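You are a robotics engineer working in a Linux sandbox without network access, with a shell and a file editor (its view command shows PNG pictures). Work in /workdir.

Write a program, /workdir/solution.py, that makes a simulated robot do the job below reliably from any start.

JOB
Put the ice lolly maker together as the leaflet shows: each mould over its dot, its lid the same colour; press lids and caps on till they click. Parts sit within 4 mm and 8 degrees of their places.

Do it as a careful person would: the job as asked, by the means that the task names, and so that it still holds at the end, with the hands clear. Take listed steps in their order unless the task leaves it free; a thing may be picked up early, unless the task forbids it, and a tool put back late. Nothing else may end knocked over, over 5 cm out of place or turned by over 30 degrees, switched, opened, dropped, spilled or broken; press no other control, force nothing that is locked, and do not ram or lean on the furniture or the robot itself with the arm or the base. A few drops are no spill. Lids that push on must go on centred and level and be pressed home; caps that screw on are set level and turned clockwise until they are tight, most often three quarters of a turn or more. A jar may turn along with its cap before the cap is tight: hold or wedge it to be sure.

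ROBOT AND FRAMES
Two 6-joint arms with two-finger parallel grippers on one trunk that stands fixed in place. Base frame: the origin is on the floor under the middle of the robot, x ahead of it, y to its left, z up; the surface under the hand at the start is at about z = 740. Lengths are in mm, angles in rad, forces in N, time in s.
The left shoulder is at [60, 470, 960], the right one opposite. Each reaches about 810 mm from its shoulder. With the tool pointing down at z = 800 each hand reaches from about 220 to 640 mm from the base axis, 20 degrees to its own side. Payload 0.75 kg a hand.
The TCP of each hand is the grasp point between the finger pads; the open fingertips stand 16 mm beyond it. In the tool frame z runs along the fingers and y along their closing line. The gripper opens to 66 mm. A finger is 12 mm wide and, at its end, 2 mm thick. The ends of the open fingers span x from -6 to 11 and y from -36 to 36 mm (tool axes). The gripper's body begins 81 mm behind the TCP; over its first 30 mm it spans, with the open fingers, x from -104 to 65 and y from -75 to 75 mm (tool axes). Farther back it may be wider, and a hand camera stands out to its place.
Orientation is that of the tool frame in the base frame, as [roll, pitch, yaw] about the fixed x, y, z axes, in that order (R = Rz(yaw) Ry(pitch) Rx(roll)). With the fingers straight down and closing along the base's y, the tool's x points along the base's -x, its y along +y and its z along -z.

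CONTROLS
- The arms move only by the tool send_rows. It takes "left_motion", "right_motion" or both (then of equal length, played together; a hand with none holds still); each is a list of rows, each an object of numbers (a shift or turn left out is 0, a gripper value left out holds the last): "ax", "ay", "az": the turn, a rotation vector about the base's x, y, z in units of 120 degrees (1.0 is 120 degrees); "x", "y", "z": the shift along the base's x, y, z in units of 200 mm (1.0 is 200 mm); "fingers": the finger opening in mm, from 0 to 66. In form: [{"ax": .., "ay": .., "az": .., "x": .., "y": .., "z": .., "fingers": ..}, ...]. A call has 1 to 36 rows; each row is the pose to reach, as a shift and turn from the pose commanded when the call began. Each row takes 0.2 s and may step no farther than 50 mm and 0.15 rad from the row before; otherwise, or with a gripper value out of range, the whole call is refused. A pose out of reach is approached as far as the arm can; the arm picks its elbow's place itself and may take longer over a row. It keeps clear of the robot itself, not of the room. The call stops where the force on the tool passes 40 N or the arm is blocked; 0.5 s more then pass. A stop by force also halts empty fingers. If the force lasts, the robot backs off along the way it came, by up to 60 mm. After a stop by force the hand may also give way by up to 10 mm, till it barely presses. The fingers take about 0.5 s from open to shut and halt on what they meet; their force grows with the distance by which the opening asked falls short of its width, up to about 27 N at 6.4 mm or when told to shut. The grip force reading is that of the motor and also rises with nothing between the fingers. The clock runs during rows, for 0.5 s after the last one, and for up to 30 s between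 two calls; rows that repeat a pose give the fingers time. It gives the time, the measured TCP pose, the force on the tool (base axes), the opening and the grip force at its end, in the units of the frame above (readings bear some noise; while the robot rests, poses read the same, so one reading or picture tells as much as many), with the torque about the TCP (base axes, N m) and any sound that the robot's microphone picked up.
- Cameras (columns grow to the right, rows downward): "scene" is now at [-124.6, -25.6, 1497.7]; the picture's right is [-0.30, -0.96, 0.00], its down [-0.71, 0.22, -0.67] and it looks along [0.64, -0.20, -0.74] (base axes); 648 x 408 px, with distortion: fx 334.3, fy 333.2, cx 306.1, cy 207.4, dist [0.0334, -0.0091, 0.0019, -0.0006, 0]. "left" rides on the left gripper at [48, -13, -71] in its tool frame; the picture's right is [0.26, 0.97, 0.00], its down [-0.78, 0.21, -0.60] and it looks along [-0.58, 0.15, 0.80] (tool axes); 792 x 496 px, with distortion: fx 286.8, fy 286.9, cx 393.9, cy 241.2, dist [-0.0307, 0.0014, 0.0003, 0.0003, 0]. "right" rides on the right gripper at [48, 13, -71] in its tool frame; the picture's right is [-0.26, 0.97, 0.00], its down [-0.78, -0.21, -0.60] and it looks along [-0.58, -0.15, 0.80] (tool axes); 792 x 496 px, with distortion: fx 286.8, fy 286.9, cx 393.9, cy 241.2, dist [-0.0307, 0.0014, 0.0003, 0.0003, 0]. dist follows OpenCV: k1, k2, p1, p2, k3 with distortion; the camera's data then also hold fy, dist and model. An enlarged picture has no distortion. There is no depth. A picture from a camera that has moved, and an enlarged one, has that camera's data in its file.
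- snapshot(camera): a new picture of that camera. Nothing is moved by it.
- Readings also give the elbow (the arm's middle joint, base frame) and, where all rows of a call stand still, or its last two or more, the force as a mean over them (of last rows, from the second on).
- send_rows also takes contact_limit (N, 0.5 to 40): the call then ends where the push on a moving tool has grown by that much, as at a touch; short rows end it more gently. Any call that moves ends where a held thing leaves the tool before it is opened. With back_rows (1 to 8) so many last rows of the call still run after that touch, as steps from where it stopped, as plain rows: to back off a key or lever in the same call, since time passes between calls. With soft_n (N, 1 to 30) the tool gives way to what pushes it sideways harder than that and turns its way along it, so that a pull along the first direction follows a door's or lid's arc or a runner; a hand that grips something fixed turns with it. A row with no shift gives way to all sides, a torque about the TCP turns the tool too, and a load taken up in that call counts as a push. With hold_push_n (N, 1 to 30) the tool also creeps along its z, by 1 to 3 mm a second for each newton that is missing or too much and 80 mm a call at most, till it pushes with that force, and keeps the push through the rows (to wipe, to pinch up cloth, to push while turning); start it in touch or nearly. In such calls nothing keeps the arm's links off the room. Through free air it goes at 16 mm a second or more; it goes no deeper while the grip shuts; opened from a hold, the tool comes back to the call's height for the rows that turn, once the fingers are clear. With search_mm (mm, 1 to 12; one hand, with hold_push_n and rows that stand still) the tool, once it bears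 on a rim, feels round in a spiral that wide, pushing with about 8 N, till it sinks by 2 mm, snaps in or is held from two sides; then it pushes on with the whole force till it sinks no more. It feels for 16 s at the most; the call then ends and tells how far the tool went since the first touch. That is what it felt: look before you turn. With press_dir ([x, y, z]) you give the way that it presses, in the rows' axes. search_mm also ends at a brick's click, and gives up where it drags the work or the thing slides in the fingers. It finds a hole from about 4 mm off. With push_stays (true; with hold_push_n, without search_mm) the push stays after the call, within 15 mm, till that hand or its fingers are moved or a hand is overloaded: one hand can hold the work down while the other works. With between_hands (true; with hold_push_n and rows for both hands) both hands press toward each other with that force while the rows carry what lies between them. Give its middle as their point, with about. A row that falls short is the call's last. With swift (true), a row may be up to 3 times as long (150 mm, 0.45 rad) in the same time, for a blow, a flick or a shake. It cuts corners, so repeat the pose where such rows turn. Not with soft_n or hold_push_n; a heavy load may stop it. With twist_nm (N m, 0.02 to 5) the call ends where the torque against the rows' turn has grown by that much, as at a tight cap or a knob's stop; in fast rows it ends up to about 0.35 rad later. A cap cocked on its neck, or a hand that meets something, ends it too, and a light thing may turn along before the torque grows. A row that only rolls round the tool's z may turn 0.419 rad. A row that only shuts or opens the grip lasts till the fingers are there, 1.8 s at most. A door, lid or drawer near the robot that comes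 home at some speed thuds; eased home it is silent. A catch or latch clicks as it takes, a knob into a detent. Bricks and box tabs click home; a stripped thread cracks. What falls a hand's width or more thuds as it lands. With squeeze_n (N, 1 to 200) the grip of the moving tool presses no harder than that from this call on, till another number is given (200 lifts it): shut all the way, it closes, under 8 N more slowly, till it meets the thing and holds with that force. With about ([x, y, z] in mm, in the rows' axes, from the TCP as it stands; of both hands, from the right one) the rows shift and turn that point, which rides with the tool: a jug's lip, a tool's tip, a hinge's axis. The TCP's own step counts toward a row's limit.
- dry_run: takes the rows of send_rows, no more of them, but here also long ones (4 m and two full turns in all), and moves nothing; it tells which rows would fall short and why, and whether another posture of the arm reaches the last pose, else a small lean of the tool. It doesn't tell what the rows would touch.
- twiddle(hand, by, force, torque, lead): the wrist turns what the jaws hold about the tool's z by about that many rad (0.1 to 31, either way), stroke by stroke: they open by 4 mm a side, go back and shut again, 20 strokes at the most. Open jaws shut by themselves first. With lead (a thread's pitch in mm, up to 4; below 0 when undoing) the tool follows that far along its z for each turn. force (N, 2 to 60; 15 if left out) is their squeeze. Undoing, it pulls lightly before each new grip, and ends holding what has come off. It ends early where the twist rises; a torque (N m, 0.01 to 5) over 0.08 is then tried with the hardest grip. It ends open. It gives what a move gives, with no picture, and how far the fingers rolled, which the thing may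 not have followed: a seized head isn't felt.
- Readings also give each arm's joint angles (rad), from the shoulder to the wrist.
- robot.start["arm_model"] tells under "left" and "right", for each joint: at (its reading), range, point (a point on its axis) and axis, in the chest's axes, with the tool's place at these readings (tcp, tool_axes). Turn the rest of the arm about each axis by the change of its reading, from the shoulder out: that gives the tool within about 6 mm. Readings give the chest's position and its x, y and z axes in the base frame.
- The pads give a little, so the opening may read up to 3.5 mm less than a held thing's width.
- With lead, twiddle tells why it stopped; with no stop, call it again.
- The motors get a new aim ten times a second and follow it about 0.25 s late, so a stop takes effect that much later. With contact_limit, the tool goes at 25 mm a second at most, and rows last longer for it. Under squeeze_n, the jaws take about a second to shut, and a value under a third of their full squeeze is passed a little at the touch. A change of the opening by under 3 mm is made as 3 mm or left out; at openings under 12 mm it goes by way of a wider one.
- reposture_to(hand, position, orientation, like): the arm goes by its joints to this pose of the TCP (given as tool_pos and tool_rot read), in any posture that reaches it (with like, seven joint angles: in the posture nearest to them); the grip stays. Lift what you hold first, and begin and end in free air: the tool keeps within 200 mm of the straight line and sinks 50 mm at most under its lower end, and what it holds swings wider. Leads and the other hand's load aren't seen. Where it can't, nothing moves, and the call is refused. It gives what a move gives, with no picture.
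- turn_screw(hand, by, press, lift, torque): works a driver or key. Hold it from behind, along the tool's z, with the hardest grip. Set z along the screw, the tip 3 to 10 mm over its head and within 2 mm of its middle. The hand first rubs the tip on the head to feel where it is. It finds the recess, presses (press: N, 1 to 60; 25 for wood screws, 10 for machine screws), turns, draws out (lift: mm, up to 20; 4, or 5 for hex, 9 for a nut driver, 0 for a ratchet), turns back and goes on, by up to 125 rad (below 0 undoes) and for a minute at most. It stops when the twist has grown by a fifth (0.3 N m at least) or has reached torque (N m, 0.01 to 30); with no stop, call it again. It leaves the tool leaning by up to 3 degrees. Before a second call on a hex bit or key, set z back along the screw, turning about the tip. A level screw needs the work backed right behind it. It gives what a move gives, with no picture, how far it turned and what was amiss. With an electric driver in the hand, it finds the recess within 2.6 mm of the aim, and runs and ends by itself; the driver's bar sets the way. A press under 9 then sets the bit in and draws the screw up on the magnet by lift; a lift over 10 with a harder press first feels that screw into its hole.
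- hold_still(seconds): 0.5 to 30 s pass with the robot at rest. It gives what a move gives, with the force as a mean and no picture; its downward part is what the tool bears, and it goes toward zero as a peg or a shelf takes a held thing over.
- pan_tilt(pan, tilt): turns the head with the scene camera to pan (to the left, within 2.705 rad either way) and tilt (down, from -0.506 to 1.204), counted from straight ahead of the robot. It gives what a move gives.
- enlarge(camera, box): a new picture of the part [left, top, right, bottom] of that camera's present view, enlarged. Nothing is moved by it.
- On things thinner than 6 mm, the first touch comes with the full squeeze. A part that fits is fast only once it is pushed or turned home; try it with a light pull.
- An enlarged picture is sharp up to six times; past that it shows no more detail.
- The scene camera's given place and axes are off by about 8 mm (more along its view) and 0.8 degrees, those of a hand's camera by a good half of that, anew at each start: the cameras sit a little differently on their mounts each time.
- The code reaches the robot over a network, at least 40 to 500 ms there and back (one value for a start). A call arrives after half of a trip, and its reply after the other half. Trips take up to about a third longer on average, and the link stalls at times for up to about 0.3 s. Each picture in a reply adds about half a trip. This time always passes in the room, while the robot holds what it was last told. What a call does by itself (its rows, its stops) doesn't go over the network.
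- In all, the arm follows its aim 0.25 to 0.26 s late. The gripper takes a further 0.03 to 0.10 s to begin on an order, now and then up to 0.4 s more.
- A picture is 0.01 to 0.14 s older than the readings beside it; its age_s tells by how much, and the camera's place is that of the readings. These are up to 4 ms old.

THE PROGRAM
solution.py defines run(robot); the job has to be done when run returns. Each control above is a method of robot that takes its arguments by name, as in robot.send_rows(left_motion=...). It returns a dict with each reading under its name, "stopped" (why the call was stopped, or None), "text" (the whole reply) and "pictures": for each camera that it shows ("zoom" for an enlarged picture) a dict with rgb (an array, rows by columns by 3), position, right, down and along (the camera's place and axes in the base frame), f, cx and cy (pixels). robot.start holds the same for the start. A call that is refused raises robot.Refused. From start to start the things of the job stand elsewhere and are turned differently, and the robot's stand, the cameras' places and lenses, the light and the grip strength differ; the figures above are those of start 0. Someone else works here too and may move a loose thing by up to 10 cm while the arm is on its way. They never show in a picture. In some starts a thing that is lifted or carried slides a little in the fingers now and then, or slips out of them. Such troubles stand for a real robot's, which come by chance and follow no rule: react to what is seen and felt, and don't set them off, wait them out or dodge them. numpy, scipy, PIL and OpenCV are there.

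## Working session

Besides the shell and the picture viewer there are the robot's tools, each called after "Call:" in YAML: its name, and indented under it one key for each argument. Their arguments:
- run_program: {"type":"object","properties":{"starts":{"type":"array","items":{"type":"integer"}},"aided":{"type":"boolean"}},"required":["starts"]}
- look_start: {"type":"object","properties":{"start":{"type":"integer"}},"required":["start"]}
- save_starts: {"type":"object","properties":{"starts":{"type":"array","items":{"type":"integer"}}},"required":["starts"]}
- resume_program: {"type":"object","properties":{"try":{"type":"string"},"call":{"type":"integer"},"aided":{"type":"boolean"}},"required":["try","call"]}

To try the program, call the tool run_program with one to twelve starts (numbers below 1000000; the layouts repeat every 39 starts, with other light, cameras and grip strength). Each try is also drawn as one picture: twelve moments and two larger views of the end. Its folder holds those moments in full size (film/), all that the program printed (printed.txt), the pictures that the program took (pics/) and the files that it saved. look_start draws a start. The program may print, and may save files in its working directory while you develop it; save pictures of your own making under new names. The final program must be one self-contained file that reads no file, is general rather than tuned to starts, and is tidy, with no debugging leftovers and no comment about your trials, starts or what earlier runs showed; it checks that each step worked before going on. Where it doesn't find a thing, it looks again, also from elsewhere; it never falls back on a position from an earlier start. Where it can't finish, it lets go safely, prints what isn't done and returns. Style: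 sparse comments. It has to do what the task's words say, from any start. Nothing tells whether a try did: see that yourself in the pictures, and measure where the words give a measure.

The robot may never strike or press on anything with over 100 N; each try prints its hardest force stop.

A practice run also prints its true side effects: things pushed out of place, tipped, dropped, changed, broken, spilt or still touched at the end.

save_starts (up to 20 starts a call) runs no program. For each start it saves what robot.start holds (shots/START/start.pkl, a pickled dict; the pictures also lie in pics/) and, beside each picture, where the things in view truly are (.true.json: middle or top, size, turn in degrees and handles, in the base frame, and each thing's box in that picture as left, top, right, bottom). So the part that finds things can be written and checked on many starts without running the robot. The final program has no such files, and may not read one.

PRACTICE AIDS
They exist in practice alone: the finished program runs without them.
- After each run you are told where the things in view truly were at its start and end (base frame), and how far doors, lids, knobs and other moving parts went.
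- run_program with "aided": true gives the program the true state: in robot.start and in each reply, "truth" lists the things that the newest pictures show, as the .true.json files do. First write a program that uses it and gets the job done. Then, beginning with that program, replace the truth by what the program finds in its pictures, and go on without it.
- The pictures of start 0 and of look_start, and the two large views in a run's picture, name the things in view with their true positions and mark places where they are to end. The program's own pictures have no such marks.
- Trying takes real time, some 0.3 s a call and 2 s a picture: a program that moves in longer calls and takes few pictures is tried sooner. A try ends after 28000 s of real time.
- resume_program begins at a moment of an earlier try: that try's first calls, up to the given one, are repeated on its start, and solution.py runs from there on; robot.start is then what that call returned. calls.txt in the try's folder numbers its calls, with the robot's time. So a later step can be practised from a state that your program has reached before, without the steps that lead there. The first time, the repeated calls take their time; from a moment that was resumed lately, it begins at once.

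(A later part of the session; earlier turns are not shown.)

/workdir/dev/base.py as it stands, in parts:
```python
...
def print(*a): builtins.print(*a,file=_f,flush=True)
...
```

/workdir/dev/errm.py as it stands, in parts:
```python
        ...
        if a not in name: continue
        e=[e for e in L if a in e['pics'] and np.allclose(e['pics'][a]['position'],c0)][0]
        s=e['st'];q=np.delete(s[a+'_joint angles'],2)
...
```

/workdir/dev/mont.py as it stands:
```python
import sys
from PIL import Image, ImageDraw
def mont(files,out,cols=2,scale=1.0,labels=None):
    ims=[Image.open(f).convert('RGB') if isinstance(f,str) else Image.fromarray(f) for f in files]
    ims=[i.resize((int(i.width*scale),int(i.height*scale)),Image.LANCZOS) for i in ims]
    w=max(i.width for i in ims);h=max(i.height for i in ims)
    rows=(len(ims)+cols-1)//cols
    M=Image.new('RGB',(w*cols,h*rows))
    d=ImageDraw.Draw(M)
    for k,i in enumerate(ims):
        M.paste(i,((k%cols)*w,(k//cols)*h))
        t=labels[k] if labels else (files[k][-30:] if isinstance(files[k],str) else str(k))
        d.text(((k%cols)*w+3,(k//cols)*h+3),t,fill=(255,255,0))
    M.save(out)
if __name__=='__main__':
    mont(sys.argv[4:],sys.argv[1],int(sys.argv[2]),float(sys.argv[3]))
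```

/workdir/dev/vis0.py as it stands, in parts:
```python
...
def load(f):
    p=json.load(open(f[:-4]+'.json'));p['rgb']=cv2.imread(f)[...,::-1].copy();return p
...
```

View /workdir/v/a.png

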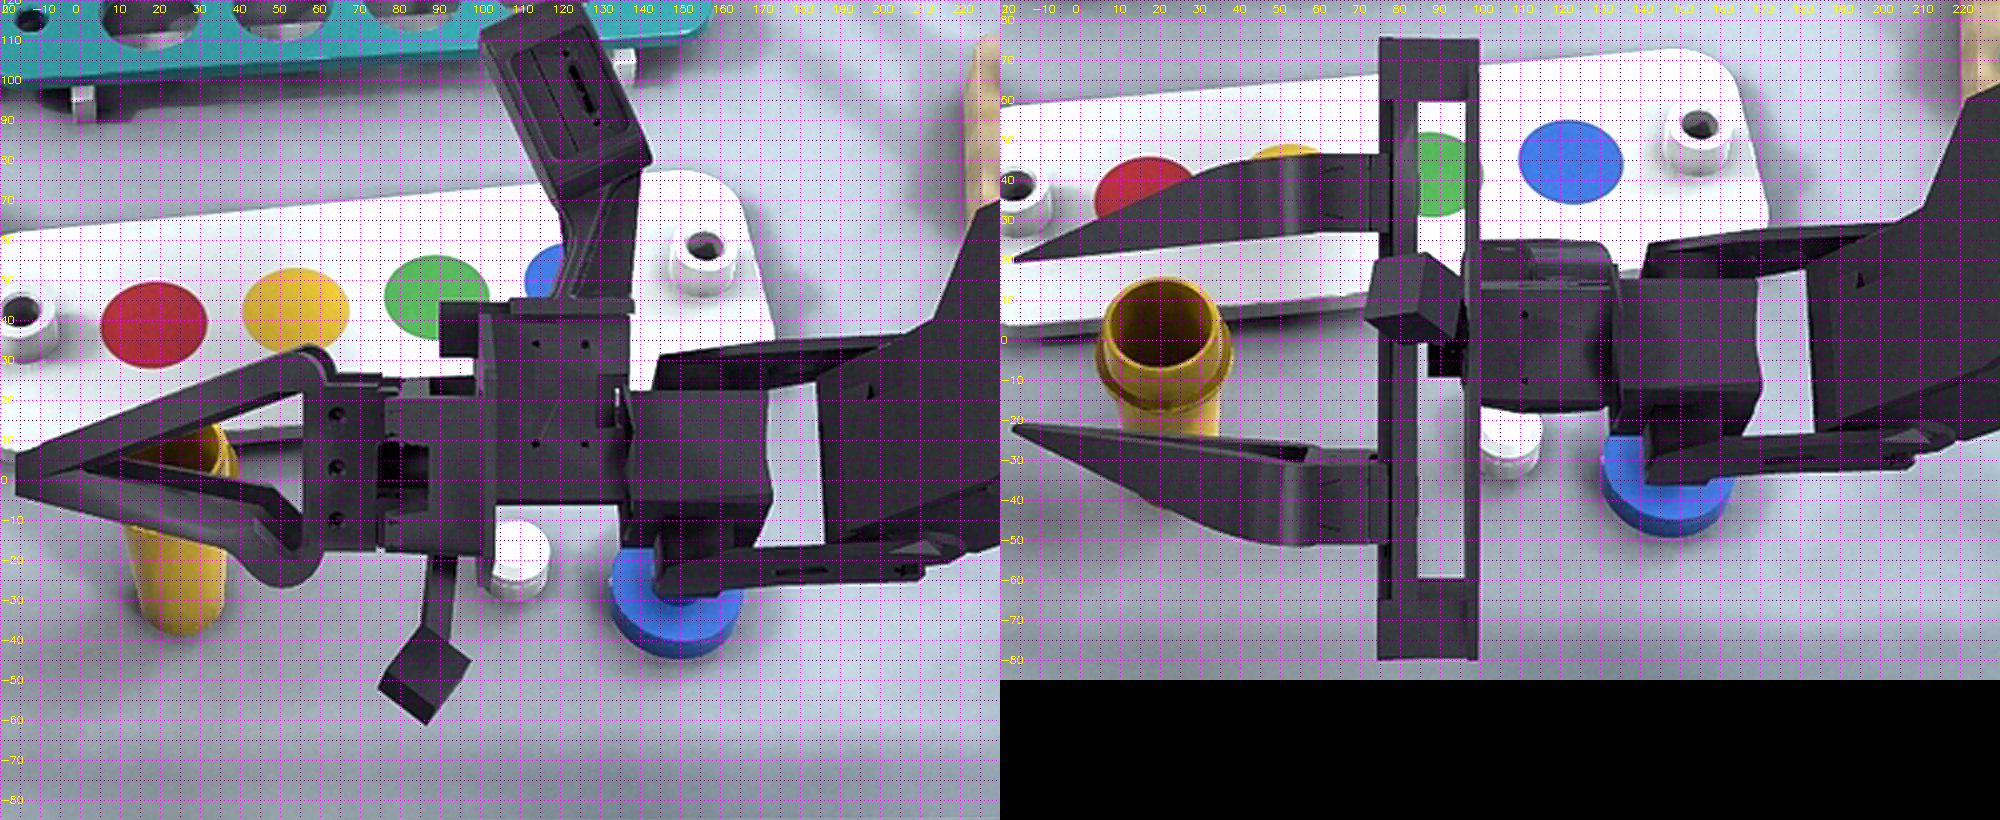

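```bash
cd /workdir; mkdir -p src; cat > src/a_shapes.py <<'E'
"""Assembles the ice lolly maker: posts, plate, caps, moulds, lids, sticks.

Every picture is fitted with outline models of the parts. One Kalman filter holds the poses of
the parts together with the errors of both arms and all three cameras.
"""
import itertools

import cv2
import numpy as np
from scipy.spatial.transform import Rotation

UP = np.array([0.0, 0.0, 1.0])
EYE = np.eye(3)
DEG = np.pi / 180
TABLE = 740.0
COLOURS = ("red", "yellow", "green", "blue")
HUE = {"red": 352, "yellow": 46, "green": 115, "blue": 217, "teal": 182}
DOT_X = {"red": -72.0, "yellow": -24.0, "green": 24.0, "blue": 72.0}
SOCKET_X = 115.0


# ---------------------------------------------------------------- geometry

def rot(v):
    return Rotation.from_rotvec(v).as_matrix()


def rotvec(R):
    return Rotation.from_matrix(R).as_rotvec()


def norm(v):
    return float(np.linalg.norm(v))


def unit(v):
    return v / np.maximum(np.linalg.norm(v, axis=-1, keepdims=True), 1e-9)


def pose(p=(0, 0, 0), R=EYE):
    T = np.eye(4)
    T[:3, :3], T[:3, 3] = R, p
    return T


def inverse(T):
    return pose(-T[:3, :3].T @ T[:3, 3], T[:3, :3].T)


def apply(T, X):
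    return np.asarray(X, float) @ T[:3, :3].T + T[:3, 3]


def nudge(T, d):
    """T shifted by d[:3] and turned about its origin by d[3:], both in the parent's axes."""
    return pose(T[:3, 3] + d[:3], rot(d[3:]) @ T[:3, :3])


def twists(origin, axes):
    """Twists about the world's origin for shifts along the axes and turns about them."""
    return np.block([[axes, np.cross(origin, axes.T).T], [np.zeros((3, 3)), axes]])


def lean(T):
    return float(np.arccos(np.clip(T[2, 2], -1, 1)))


def heading(T):
    return float(np.arctan2(T[1, 0], T[0, 0]))


# ---------------------------------------------------------------- shapes

def circle(r, step):
    n = int(np.clip(2 * np.pi * r / step, 12, 72))
    a = (np.arange(n) + 0.5) * 2 * np.pi / n
    return np.c_[np.cos(a), np.sin(a), 0 * a]


def edge_set(X, N, tone, T=None):
    """Edge points with outward normals, tangents and the tone that lies inside them."""
    return X, N, np.cross(UP, N) if T is None else T, np.full(len(X), tone, "U6")


class Lathe:
    """A solid of revolution. Marks are rings (r, h, side) that get darker toward that side."""

    def __init__(self, outline, colour, marks=(), x=0.0, outlined=True):
        self.r, self.h = np.array(outline, float).T
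        self.h = self.h + 1e-3 * np.arange(len(self.h))
        self.colour, self.marks, self.outlined = colour, marks, outlined
        self.at = np.array([x, 0.0, 0.0])

    def edges(self, eye, step):
        eye = eye - self.at
        out = []
        r, h = np.r_[0, self.r, 0], np.r_[self.h[0], self.h, self.h[-1]]
        faces = unit(np.c_[np.diff(h), -np.diff(r)])
        for k in range(1, len(r) - 1 if self.outlined else 1):
            a, b = faces[k - 1], faces[k]
            if a[0] * b[1] - a[1] * b[0] > 0.01:
                N = circle(r[k], step)
                X = N * r[k] + UP * h[k]
                side, rise = ((eye - X) * N).sum(1), eye[2] - h[k]
                rim = (a[0] * side + a[1] * rise > 0) != (b[0] * side + b[1] * rise > 0)
                out.append(edge_set(X[rim], N[rim], self.colour))
            if b[0] > 0.3 and h[k + 1] - h[k] > 1.5:
                c = (b[0] * r[k] - b[1] * (eye[2] - h[k])) / (b[0] * max(norm(eye[:2]), 1e-3))
                n = int(np.clip((h[k + 1] - h[k]) / step / 1.5, 1, 24))
                t = ((np.arange(n) + 0.5) / n)[:, None]
                for turn in (-1, 1) if abs(c) < 1 else ():
                    w = np.arctan2(eye[1], eye[0]) + turn * np.arccos(c)
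                    N = np.array([np.cos(w), np.sin(w), 0])
                    A, B = N * r[k] + UP * h[k], N * r[k + 1] + UP * h[k + 1]
                    out.append(edge_set(A + t * (B - A), N + 0 * t, self.colour, unit(B - A) + 0 * t))
        for radius, height, side in self.marks:
            if eye[2] - height > (0.7 if side < 0 else 0.15) * norm(eye[:2]):
                N = circle(radius, step)
                out.append(edge_set(N * radius + UP * height, N * side, "light"))
        return [(X + self.at, N, T, tone) for X, N, T, tone in out]

    def crossings(self, O, D):
        """Ray parameters at which O + t D is tested, and whether it lies inside there."""
        O = O - self.at
        nearest = -(O[:, :2] * D[:, :2]).sum(1) / np.maximum((D[:, :2] ** 2).sum(1), 1e-9)
        t = np.c_[(self.h - O[:, 2:]) / np.where(D[:, 2:] == 0, 1e-9, D[:, 2:]), nearest]
        P = O[:, None] + t[..., None] * D[:, None]
        r = np.c_[np.tile(self.r, (len(O), 1)), np.interp(P[:, -1, 2], self.h, self.r, 0, 0)]
        return t, np.hypot(P[..., 0], P[..., 1]) < r


class Slab:
    """A rounded plate with holes (x, r, r of the chamfer) along its middle line."""

    def __init__(self, a, b, corner, low, high, colour, holes=()):
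        self.a, self.b, self.corner, self.low, self.high = a, b, corner, low, high
        self.colour, self.holes = colour, holes

    def edges(self, eye, step):
        half = np.array([self.a, self.b, 0]) - [self.corner, self.corner, 0]
        N = circle(self.corner, step)
        X, N = [N * self.corner + np.sign(N) * half], [N]
        for axis, side in itertools.product((0, 1), (-1, 1)):
            t = np.linspace(-1, 1, int(np.clip(2 * half[axis] / step, 4, 50)))[:, None]
            X.append(t * half * EYE[axis] + side * EYE[1 - axis] * (half + self.corner))
            N.append(side * EYE[1 - axis] + 0 * t)
        X, N = np.concatenate(X), np.concatenate(N)
        facing = (((eye - X) * N).sum(1) > 0) == (eye[2] > self.high)
        X[:, 2] = self.high if self.colour == "white" else np.where(facing, self.low, self.high)
        out = [edge_set(X, N, self.colour)]
        for x, r, wide in self.holes:
            N = circle(r, step)
            X = N * r + [x, 0, self.high - (wide - r)]
            side = -((eye - X) * N).sum(1)
            X[side > 0, 2] = self.low
            over = -side > eye[2] - self.high
            X[over] += (N[over] + UP) * (wide - r)
            out.append(edge_set(X, -N, self.colour))
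        return out

    def crossings(self, O, D):
        heights = np.linspace(self.low + 0.05, self.high - 0.05, 3)
        t = (heights - O[:, 2:]) / np.where(D[:, 2:] == 0, 1e-9, D[:, 2:])
        P = O[:, None] + t[..., None] * D[:, None]
        beyond = np.maximum(np.abs(P[..., :2]) - [self.a - self.corner, self.b - self.corner], 0)
        inside = np.linalg.norm(beyond, axis=2) < self.corner
        for x, r, wide in self.holes:
            inside &= np.hypot(P[..., 0] - x, P[..., 1]) > [r, r, wide]
        return t, inside


def solids_of(kind, colour):
    if kind == "base":
        dots = [Lathe([(18, 8.1), (18, 8.2)], c, x=x) for c, x in DOT_X.items()]
        sockets = [Lathe([(11, 8), (11, 23)], "white", [(6.3, 22.2, -1)], x, False)
                   for x in (-SOCKET_X, SOCKET_X)]
        return [Slab(135, 45, 20, 0, 8, "white")] + dots + sockets
    if kind == "plate":
        holes = [(x, 17.6, 18.6) for x in DOT_X.values()] + [(x, 5.5, 6.3) for x in (-SOCKET_X, SOCKET_X)]
        return [Slab(133, 28, 15, 0, 7, "teal", holes)]
    if kind == "post":
        return [Lathe([(4.8, 0), (5.8, 1), (5.8, 14), (9, 14), (9, 72), (5, 72), (5, 87), (4, 88)], "teal")]
    if kind == "cap":
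        return [Lathe([(11, 0), (11, 14), (8, 17)], "white", [(8, 17, 1), (11, 14, 1)], outlined=False)]
    if kind == "mould":
        return [Lathe([(13.5, 0), (17, 71), (20.5, 71), (20.5, 74), (17.5, 74), (17.5, 88)], colour,
                      [(15.3, 88, -1)])]
    if kind == "lid":
        return [Lathe([(21, 0), (21, 13), (8.7, 13), (8.7, 20)], colour, [(4.4, 19, -1)])]
    return [Lathe([(3, 0), (4, 2), (4, 62), (9, 62), (9, 64), (6.5, 64), (8, 92), (7, 98), (4, 102)], "white")]


class Part:
    """A thing with its pose T in the frame of its parent: the table (None), a part or an arm."""

    def __init__(self, kind, colour, index):
        self.kind, self.colour, self.index = kind, colour, index
        self.name = kind if colour in ("white", "teal") else colour + " " + kind
        self.solids = solids_of(kind, colour)
        body = self.solids[0]
        flat = isinstance(body, Slab)
        self.radius = body.a if flat else body.r.max()
        self.height = body.high if flat else body.h[-1]
        self.T, self.parent, self.known = np.eye(4), None, False

    def edges(self, eye, step):
        sets = [e for solid in self.solids for e in solid.edges(eye, step)]
        sets = sets or [edge_set(np.zeros((0, 3)), np.zeros((0, 3)), "light")]
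        return [np.concatenate(column) for column in zip(*sets)]


# Sections of a finger from the tip back: z, x from, x to, y from, y to (beyond the opening).
FINGER = np.array([[16, -6, 6, 0, 2], [-15, -16, 14, 2, 12], [-38, -26, 21, 4, 22],
                   [-50, -31, 30, 5, 26], [-62, -31, 28, 6, 26]], float)
# Straight edges near a fingertip: from, to, outward normal.
FINGER_EDGES = np.array([[[-5.0, 0, 16], [5.0, 0, 16], [0, -1, 0.5]],
                         [[-6.0, 0, 15], [-20, 3.5, -25], [0, -1, 0]],
                         [[6.0, 2, 15], [11, 10, -8], [1, 0, 0]]])


def finger_corners(opening, side):
    return np.array([[[x, side * (opening / 2 + y), z] for x in (x0, x1) for y in (y0, y1)]
                     for z, x0, x1, y0, y1 in FINGER])


def finger_edges(opening):
    sets = []
    for side, (a, b, n) in itertools.product((-1, 1), FINGER_EDGES):
        flip = np.array([1, side, 1])
        t = np.linspace(0.08, 1, 12)[:, None]
        X = (a + t * (b - a) + [0, opening / 2, 0]) * flip
        sets.append(edge_set(X, unit(n) * flip + 0 * t, "dark", unit(b - a) * flip + 0 * t))
    return [np.concatenate(column) for column in zip(*sets)]


# ---------------------------------------------------------------- pictures

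def likeness(rgb, tone):
    """About 1 where the colours have that tone, about 0 elsewhere."""
    rgb = rgb + 4
    if tone == "white":
        return 0.9 * np.log(rgb.min(-1) / 70)
    if tone == "light":
        return 0.9 * np.log(rgb.max(-1) / 70)
    if tone == "dark":
        return -0.6 * np.log(rgb.max(-1) / 70)
    total = rgb.sum(-1)
    a = (rgb[..., 0] - 0.5 * (rgb[..., 1] + rgb[..., 2])) / total
    b = 0.866 * (rgb[..., 1] - rgb[..., 2]) / total
    c, s = np.cos(HUE[tone] * DEG), np.sin(HUE[tone] * DEG)
    return np.clip((a * c + b * s - 1.2 * np.abs(b * c - a * s) - 0.03) / 0.22, 0, 1)


def sample(image, uv, outside=0):
    flat = np.ascontiguousarray(uv, np.float32).reshape(-1, 2)
    count = len(flat)
    grid = np.concatenate([flat, np.zeros((-count % 512 + 512, 2), np.float32)]).reshape(-1, 512, 2)
    values = cv2.remap(image, grid, None, cv2.INTER_LINEAR, borderValue=outside)
    return values.reshape(-1, *image.shape[2:])[:count].reshape(*uv.shape[:-1], *image.shape[2:])


class View:
    """A picture with its camera; owner is the arm or the head that carries it."""

    def __init__(self, picture, owner, balance):
        self.owner = owner
        self.image = cv2.GaussianBlur(picture["rgb"].astype(np.float32), (0, 0), 0.6) * np.float32(balance)
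        u, _, v = np.linalg.svd(np.c_[picture["right"], picture["down"], picture["along"]])
        self.told = pose(picture["position"], u @ v)
        self.T = self.told
        self.f = np.array([picture["f"], picture.get("fy", picture["f"])])
        self.centre = np.array([picture["cx"], picture["cy"]])
        self.dist = np.array(picture.get("dist", np.zeros(5)), float)
        self.free = np.ones(self.image.shape[:2], np.float32)
        self.maps = {}

    @property
    def eye(self):
        return self.T[:3, 3]

    def depth(self, X):
        return (X - self.eye) @ self.T[:3, 2]

    def project(self, X):
        P = (X - self.eye) @ self.T[:3, :3]
        z = np.maximum(P[..., 2], 1.0)
        x, y = P[..., 0] / z, P[..., 1] / z
        k1, k2, p1, p2 = self.dist[:4]
        r2 = np.minimum(x * x + y * y, 5)
        g = 1 + k1 * r2 + k2 * r2 * r2
        u = x * g + p2 * r2 + 2 * np.clip(p1 * x * y + p2 * x * x, -0.02, 0.02)
        v = y * g + p1 * r2 + 2 * np.clip(p1 * y * y + p2 * x * y, -0.02, 0.02)
        return np.stack([u, v], -1) * self.f + self.centre

    def hit(self, uv, height):
        """Where the rays through these pixels meet a level plane."""
        plain = ((np.asarray(uv, float) - self.centre) / self.f).reshape(-1, 1, 2)
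        plain = cv2.undistortPoints(plain, EYE, self.dist).reshape(-1, 2)
        D = np.c_[plain, np.ones(len(plain))] @ self.T[:3, :3].T
        return self.eye + D * ((height - self.eye[2]) / np.minimum(D[:, 2], -1e-3))[:, None]

    def shows(self, X):
        return (sample(self.free, self.project(X)) > 0.99) & (self.depth(X) > 20)

    def map(self, tone):
        if tone not in self.maps:
            self.maps[tone] = likeness(self.image, tone).astype(np.float32)
        return self.maps[tone]

    def normals(self, X, N, T):
        uv = self.project(X)
        t = unit(self.project(X + 0.05 * T) - uv)
        n = np.c_[-t[:, 1], t[:, 0]]
        n *= np.where(((self.project(X + 0.05 * N) - uv) * n).sum(1) < 0, -1, 1)[:, None]
        return uv, n, t

    def find_edges(self, X, N, T, tones, spread):
        """For each model point the likeliest edge along its normal, and whether there is one."""
        uv, n, t = self.normals(X, N, T)
        reach = int(2.2 * spread) + 4
        k = np.arange(-reach, reach + 0.1, 0.5)
        line = uv[:, None] + k[:, None] * n[:, None]
        colours = sum(sample(self.image, line + d * t[:, None]) for d in (-1, 0, 1)) / 3
        slope = np.pad(np.linalg.norm(colours[:, 2:] - colours[:, :-2], axis=2), ((0, 0), (1, 1)))
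        like = np.zeros(slope.shape, np.float32)
        for tone in set(tones):
            like[tones == tone] = likeness(colours[tones == tone], tone)
        drop = np.pad(like[:, :-8] - like[:, 8:], ((0, 0), (4, 4)))
        drop[(tones == "white") | (tones == "light")] *= 2
        peak = (slope >= np.roll(slope, 1, 1)) & (slope > np.roll(slope, -1, 1))
        peak &= (drop > 0.14) & (slope > 2.5) & (sample(self.free, line) > 0.5)
        score = peak * np.minimum(drop, 0.6) * np.sqrt(np.minimum(slope, 30)) * np.exp(-0.5 * (k / spread) ** 2)
        i, j = np.arange(len(X)), score.argmax(1).clip(1, len(k) - 2)
        a, b, c = slope[i, j - 1], slope[i, j], slope[i, j + 1]
        offset = k[j] + np.clip(0.25 * (a - c) / np.minimum(a - 2 * b + c, -1e-6), -0.25, 0.25)
        return uv + offset[:, None] * n, n, score[i, j] > 0.02

    def contrast(self, X, N, T, tones, shifts, gap):
        """Mean drop of likeness across the outline, for each of these shifts of it."""
        _, n, _ = self.normals(X, N, T)
        uv = self.project(X + shifts[:, None])
        drop = np.zeros(uv.shape[:2], np.float32)
        for tone in set(tones):
            m, image = tones == tone, self.map(tone)
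            drop[:, m] = sample(image, uv[:, m] - gap * n[m]) - sample(image, uv[:, m] + gap * n[m])
        drop[:, (tones == "white") | (tones == "light")] *= 2
        free = sample(self.free, uv) > 0.5
        return (np.clip(drop, -0.6, 0.6) * free).sum(1) / (0.6 * np.maximum(free.sum(1), 0.5 * len(X)))
E
cat > dev/common.py <<'E'
import sys,glob,json,pickle,os
import numpy as np, cv2
np.set_printoptions(precision=2,suppress=True,linewidth=200)
from mont import mont
def source(names=None):
    return '\n\n'.join(open(f).read() for f in sorted(glob.glob('/workdir/src/*.py')) if names is None or os.path.basename(f)[0] in names)
def loadpic(f):
    p=json.load(open(f[:-4]+'.json'));p['rgb']=cv2.imread(f)[...,::-1].copy();return p
def overlay(v,pts,k=2,cols=None,gain=1.3):
    im=cv2.resize(np.clip(v.image*gain,0,255).astype(np.uint8),None,fx=k,fy=k,interpolation=cv2.INTER_CUBIC)
    for j,X in enumerate(pts):
        for u in v.project(X): cv2.circle(im,tuple(((u+.5)*k-.5).round().astype(int).clip(-9999,9999)),1,(cols or [(255,0,255)]*99)[j],-1)
    return im
E
cat > dev/fing.py <<'E'
from common import *
exec(source('a'))
from scipy.optimize import least_squares
NOM={a:pose([48,13*s,-71],np.linalg.qr(np.array([[-.2545*s,.967,0],[-.776,-.205*s,-.596],[-.5765,-.153*s,.8027]]).T)[0]) for a,s in(('right',1),('left',-1))}
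cams=[]
Rm={'left':[],'right':[]}
for s in range(20):
    st=pickle.load(open(f'shots/{s}/start.pkl','rb'))
    for a in('left','right'):
        v=View(st['pictures'][a],None,1);T=inverse(pose(st[a+'_tool_pos'],Rotation.from_euler('xyz',st[a+'_tool_rot']).as_matrix()))@v.told;Rm[a].append(T)
        cams.append(dict(a=a,s=s,v=[(v,st[a+'_opening'])]))
for a in Rm:
    NOM[a]=pose(np.median([T[:3,3] for T in Rm[a]],0),Rotation.from_matrix([T[:3,:3] for T in Rm[a]]).mean().as_matrix());print(a,NOM[a][:3,3],NOM[a][:3,:3].T.round(4).tolist())
for k,a in enumerate(('left','right')):
    for f,o in zip(sorted(glob.glob(f'runs/006_start0/pics/*_{a}.png'))[1:4],(65.9,50,35.9)): cams[k]['v'].append((View(loadpic(f),None,1),o))
g=np.arange(-14,14.1,1.);S=np.array(list(itertools.product(g,g,g)))
for c in cams:
    v,o=c['v'][0];v.T=NOM[c['a']];E_=finger_edges(o);E_=[e[::2] for e in E_]
    sc=v.contrast(*E_,S,4)-.0003*(S**2).sum(1);c['x']=np.r_[-S[sc.argmax()],0,0,0];c['sc']=sc.max()
def setG(y):
    FINGER_EDGES[0,0]=[-y[0]+1,0,16];FINGER_EDGES[0,1]=[y[0]-1,0,16]
    FINGER_EDGES[1,0]=[-y[1],y[7],15];FINGER_EDGES[1,1]=[y[2],y[3],-25];FINGER_EDGES[2,0]=[y[1],y[4],15];FINGER_EDGES[2,1]=[y[5],y[6],-8]
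y0=np.array([6,6,-20,3.5,2,11,10,0.]);y=y0.copy()
for sp in(8,6,4,2,1.5):
    A=[]
    for c in cams:
        for v,o in c['v']:
            v.T=nudge(NOM[c['a']],c['x']);A.append(v.find_edges(*finger_edges(o),sp))
    def res(z):
        setG(z[:8]);out=[(z[:8]-y0)/[.1,1,5,5,1,5,5,.2]];k=0;FE={}
        for j,c in enumerate(cams):
            x=z[8+6*j:14+6*j]*[1,1,1,.01,.01,.01];T=nudge(NOM[c['a']],x);out.append(x/[4.5,4.5,4.5,.008,.008,.008]*.5)
            for v,o in c['v']:
                if o not in FE:FE[o]=finger_edges(o)[0]
                v.T=T;q,n,ok=A[k];k+=1;out.append(((v.project(FE[o])-q)*n).sum(1)*ok)
        return np.concatenate(out)
    z=np.r_[y,np.concatenate([c['x']*[1,1,1,100,100,100] for c in cams])]
    Sp=np.zeros((len(res(z)),len(z)));Sp[:,:8]=1;o=8
    for j,c in enumerate(cams): n=6+72*len(c['v']);Sp[o:o+n,8+6*j:14+6*j]=1;o+=n
    r=least_squares(res,z,jac_sparsity=Sp,loss='cauchy',f_scale=sp/2.5,max_nfev=25,x_scale='jac');y=r.x[:8];rr=res(r.x)
    for j,c in enumerate(cams):c['x']=r.x[8+6*j:14+6*j]*[1,1,1,.01,.01,.01]
    print(y,np.median(np.abs(rr)),np.mean([a[2].mean() for a in A]))
X=np.array([c['x']*[1,1,1,57.3,57.3,57.3] for c in cams]);print(X[:6],'\n',X[::2].mean(0),X[1::2].mean(0),X.std(0),np.abs(X).max(0));print(np.array([c['sc'] for c in cams]));print(FINGER_EDGES.round(2).tolist())
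ims=[]
for c,k in((cams[1],0),(cams[1],3),(cams[6],0),(cams[11],0)):
    v,o=c['v'][k];ims.append(overlay(v,[finger_edges(o)[0],finger_corners(o,1).reshape(-1,3),finger_corners(o,-1).reshape(-1,3)],1,[(255,0,255),(0,255,0),(0,255,0)]))
mont(ims,'v/a.png',2)
E
time python3 dev/fing.py
```

```text
left [ 47.69 -13.01 -71.24] [[0.2561, 0.9667, -0.0], [-0.7757, 0.2055, -0.5967], [-0.5767, 0.1528, 0.8025]]
right [ 48.32  12.91 -70.47] [[-0.2561, 0.9666, -0.0001], [-0.7756, -0.2056, -0.5968], [-0.5769, -0.1528, 0.8024]]
[  6.02   5.48 -19.1    3.81   1.58  10.6   10.06   0.19] 0.19003519126293622 1.0
[  6.     5.37 -18.96   3.74   1.8   10.5   10.25   0.14] 0.14738151390724302 0.9990942028985507
[  6.     5.32 -18.89   3.7    1.95  10.44  10.42   0.12] 0.12705865067741343 0.994867149758454
[  6.     5.27 -18.84   3.67   2.08  10.38  10.54   0.1 ] 0.11680193555766105 0.9924516908212562
[  6.     5.24 -18.83   3.66   2.15  10.34  10.66   0.08] 0.10981351857501305 0.9912439613526572
[[ -8.2    1.24   3.47  -0.11  -0.01   0.24]
 [-11.02  -5.1    5.21   0.33  -0.29  -0.26]
 [  1.31   2.91  -2.9    0.07   0.05  -0.02]
 [ -0.23  -1.03  -3.87   0.12   0.1    0.15]
 [ -1.97   2.92   1.33   0.35  -0.07  -0.67]
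 [ -5.93   5.02   1.51  -0.15   0.03   0.45]] 
 [-2.4   1.22 -0.47  0.05 -0.01 -0.13] [-4.52 -0.13 -0.01 -0.04 -0.01  0.08] [3.93 3.11 5.25 0.2  0.12 0.26] [11.02  7.99 12.98  0.46  0.29  0.67]
[0.88 0.91 0.97 0.95 0.83 0.91 0.94 0.94 0.96 0.95 0.93 0.94 0.94 0.93 0.96 0.94 0.86 0.98 0.94 0.89 0.94 0.91 0.96 0.96 0.93 0.97 0.99 0.93 0.96 0.94 0.89 0.96 0.92 0.96 0.9  0.97 0.96 0.87 0.93
 0.98]
[[[-5.0, 0.0, 16.0], [5.0, 0.0, 16.0], [0.0, -1.0, 0.5]], [[-5.24, 0.08, 15.0], [-18.83, 3.66, -25.0], [0.0, -1.0, 0.0]], [[5.24, 2.15, 15.0], [10.34, 10.66, -8.0], [1.0, 0.0, 0.0]]]
real	0m18.962s
user	0m17.075s
sys	0m1.523s
```

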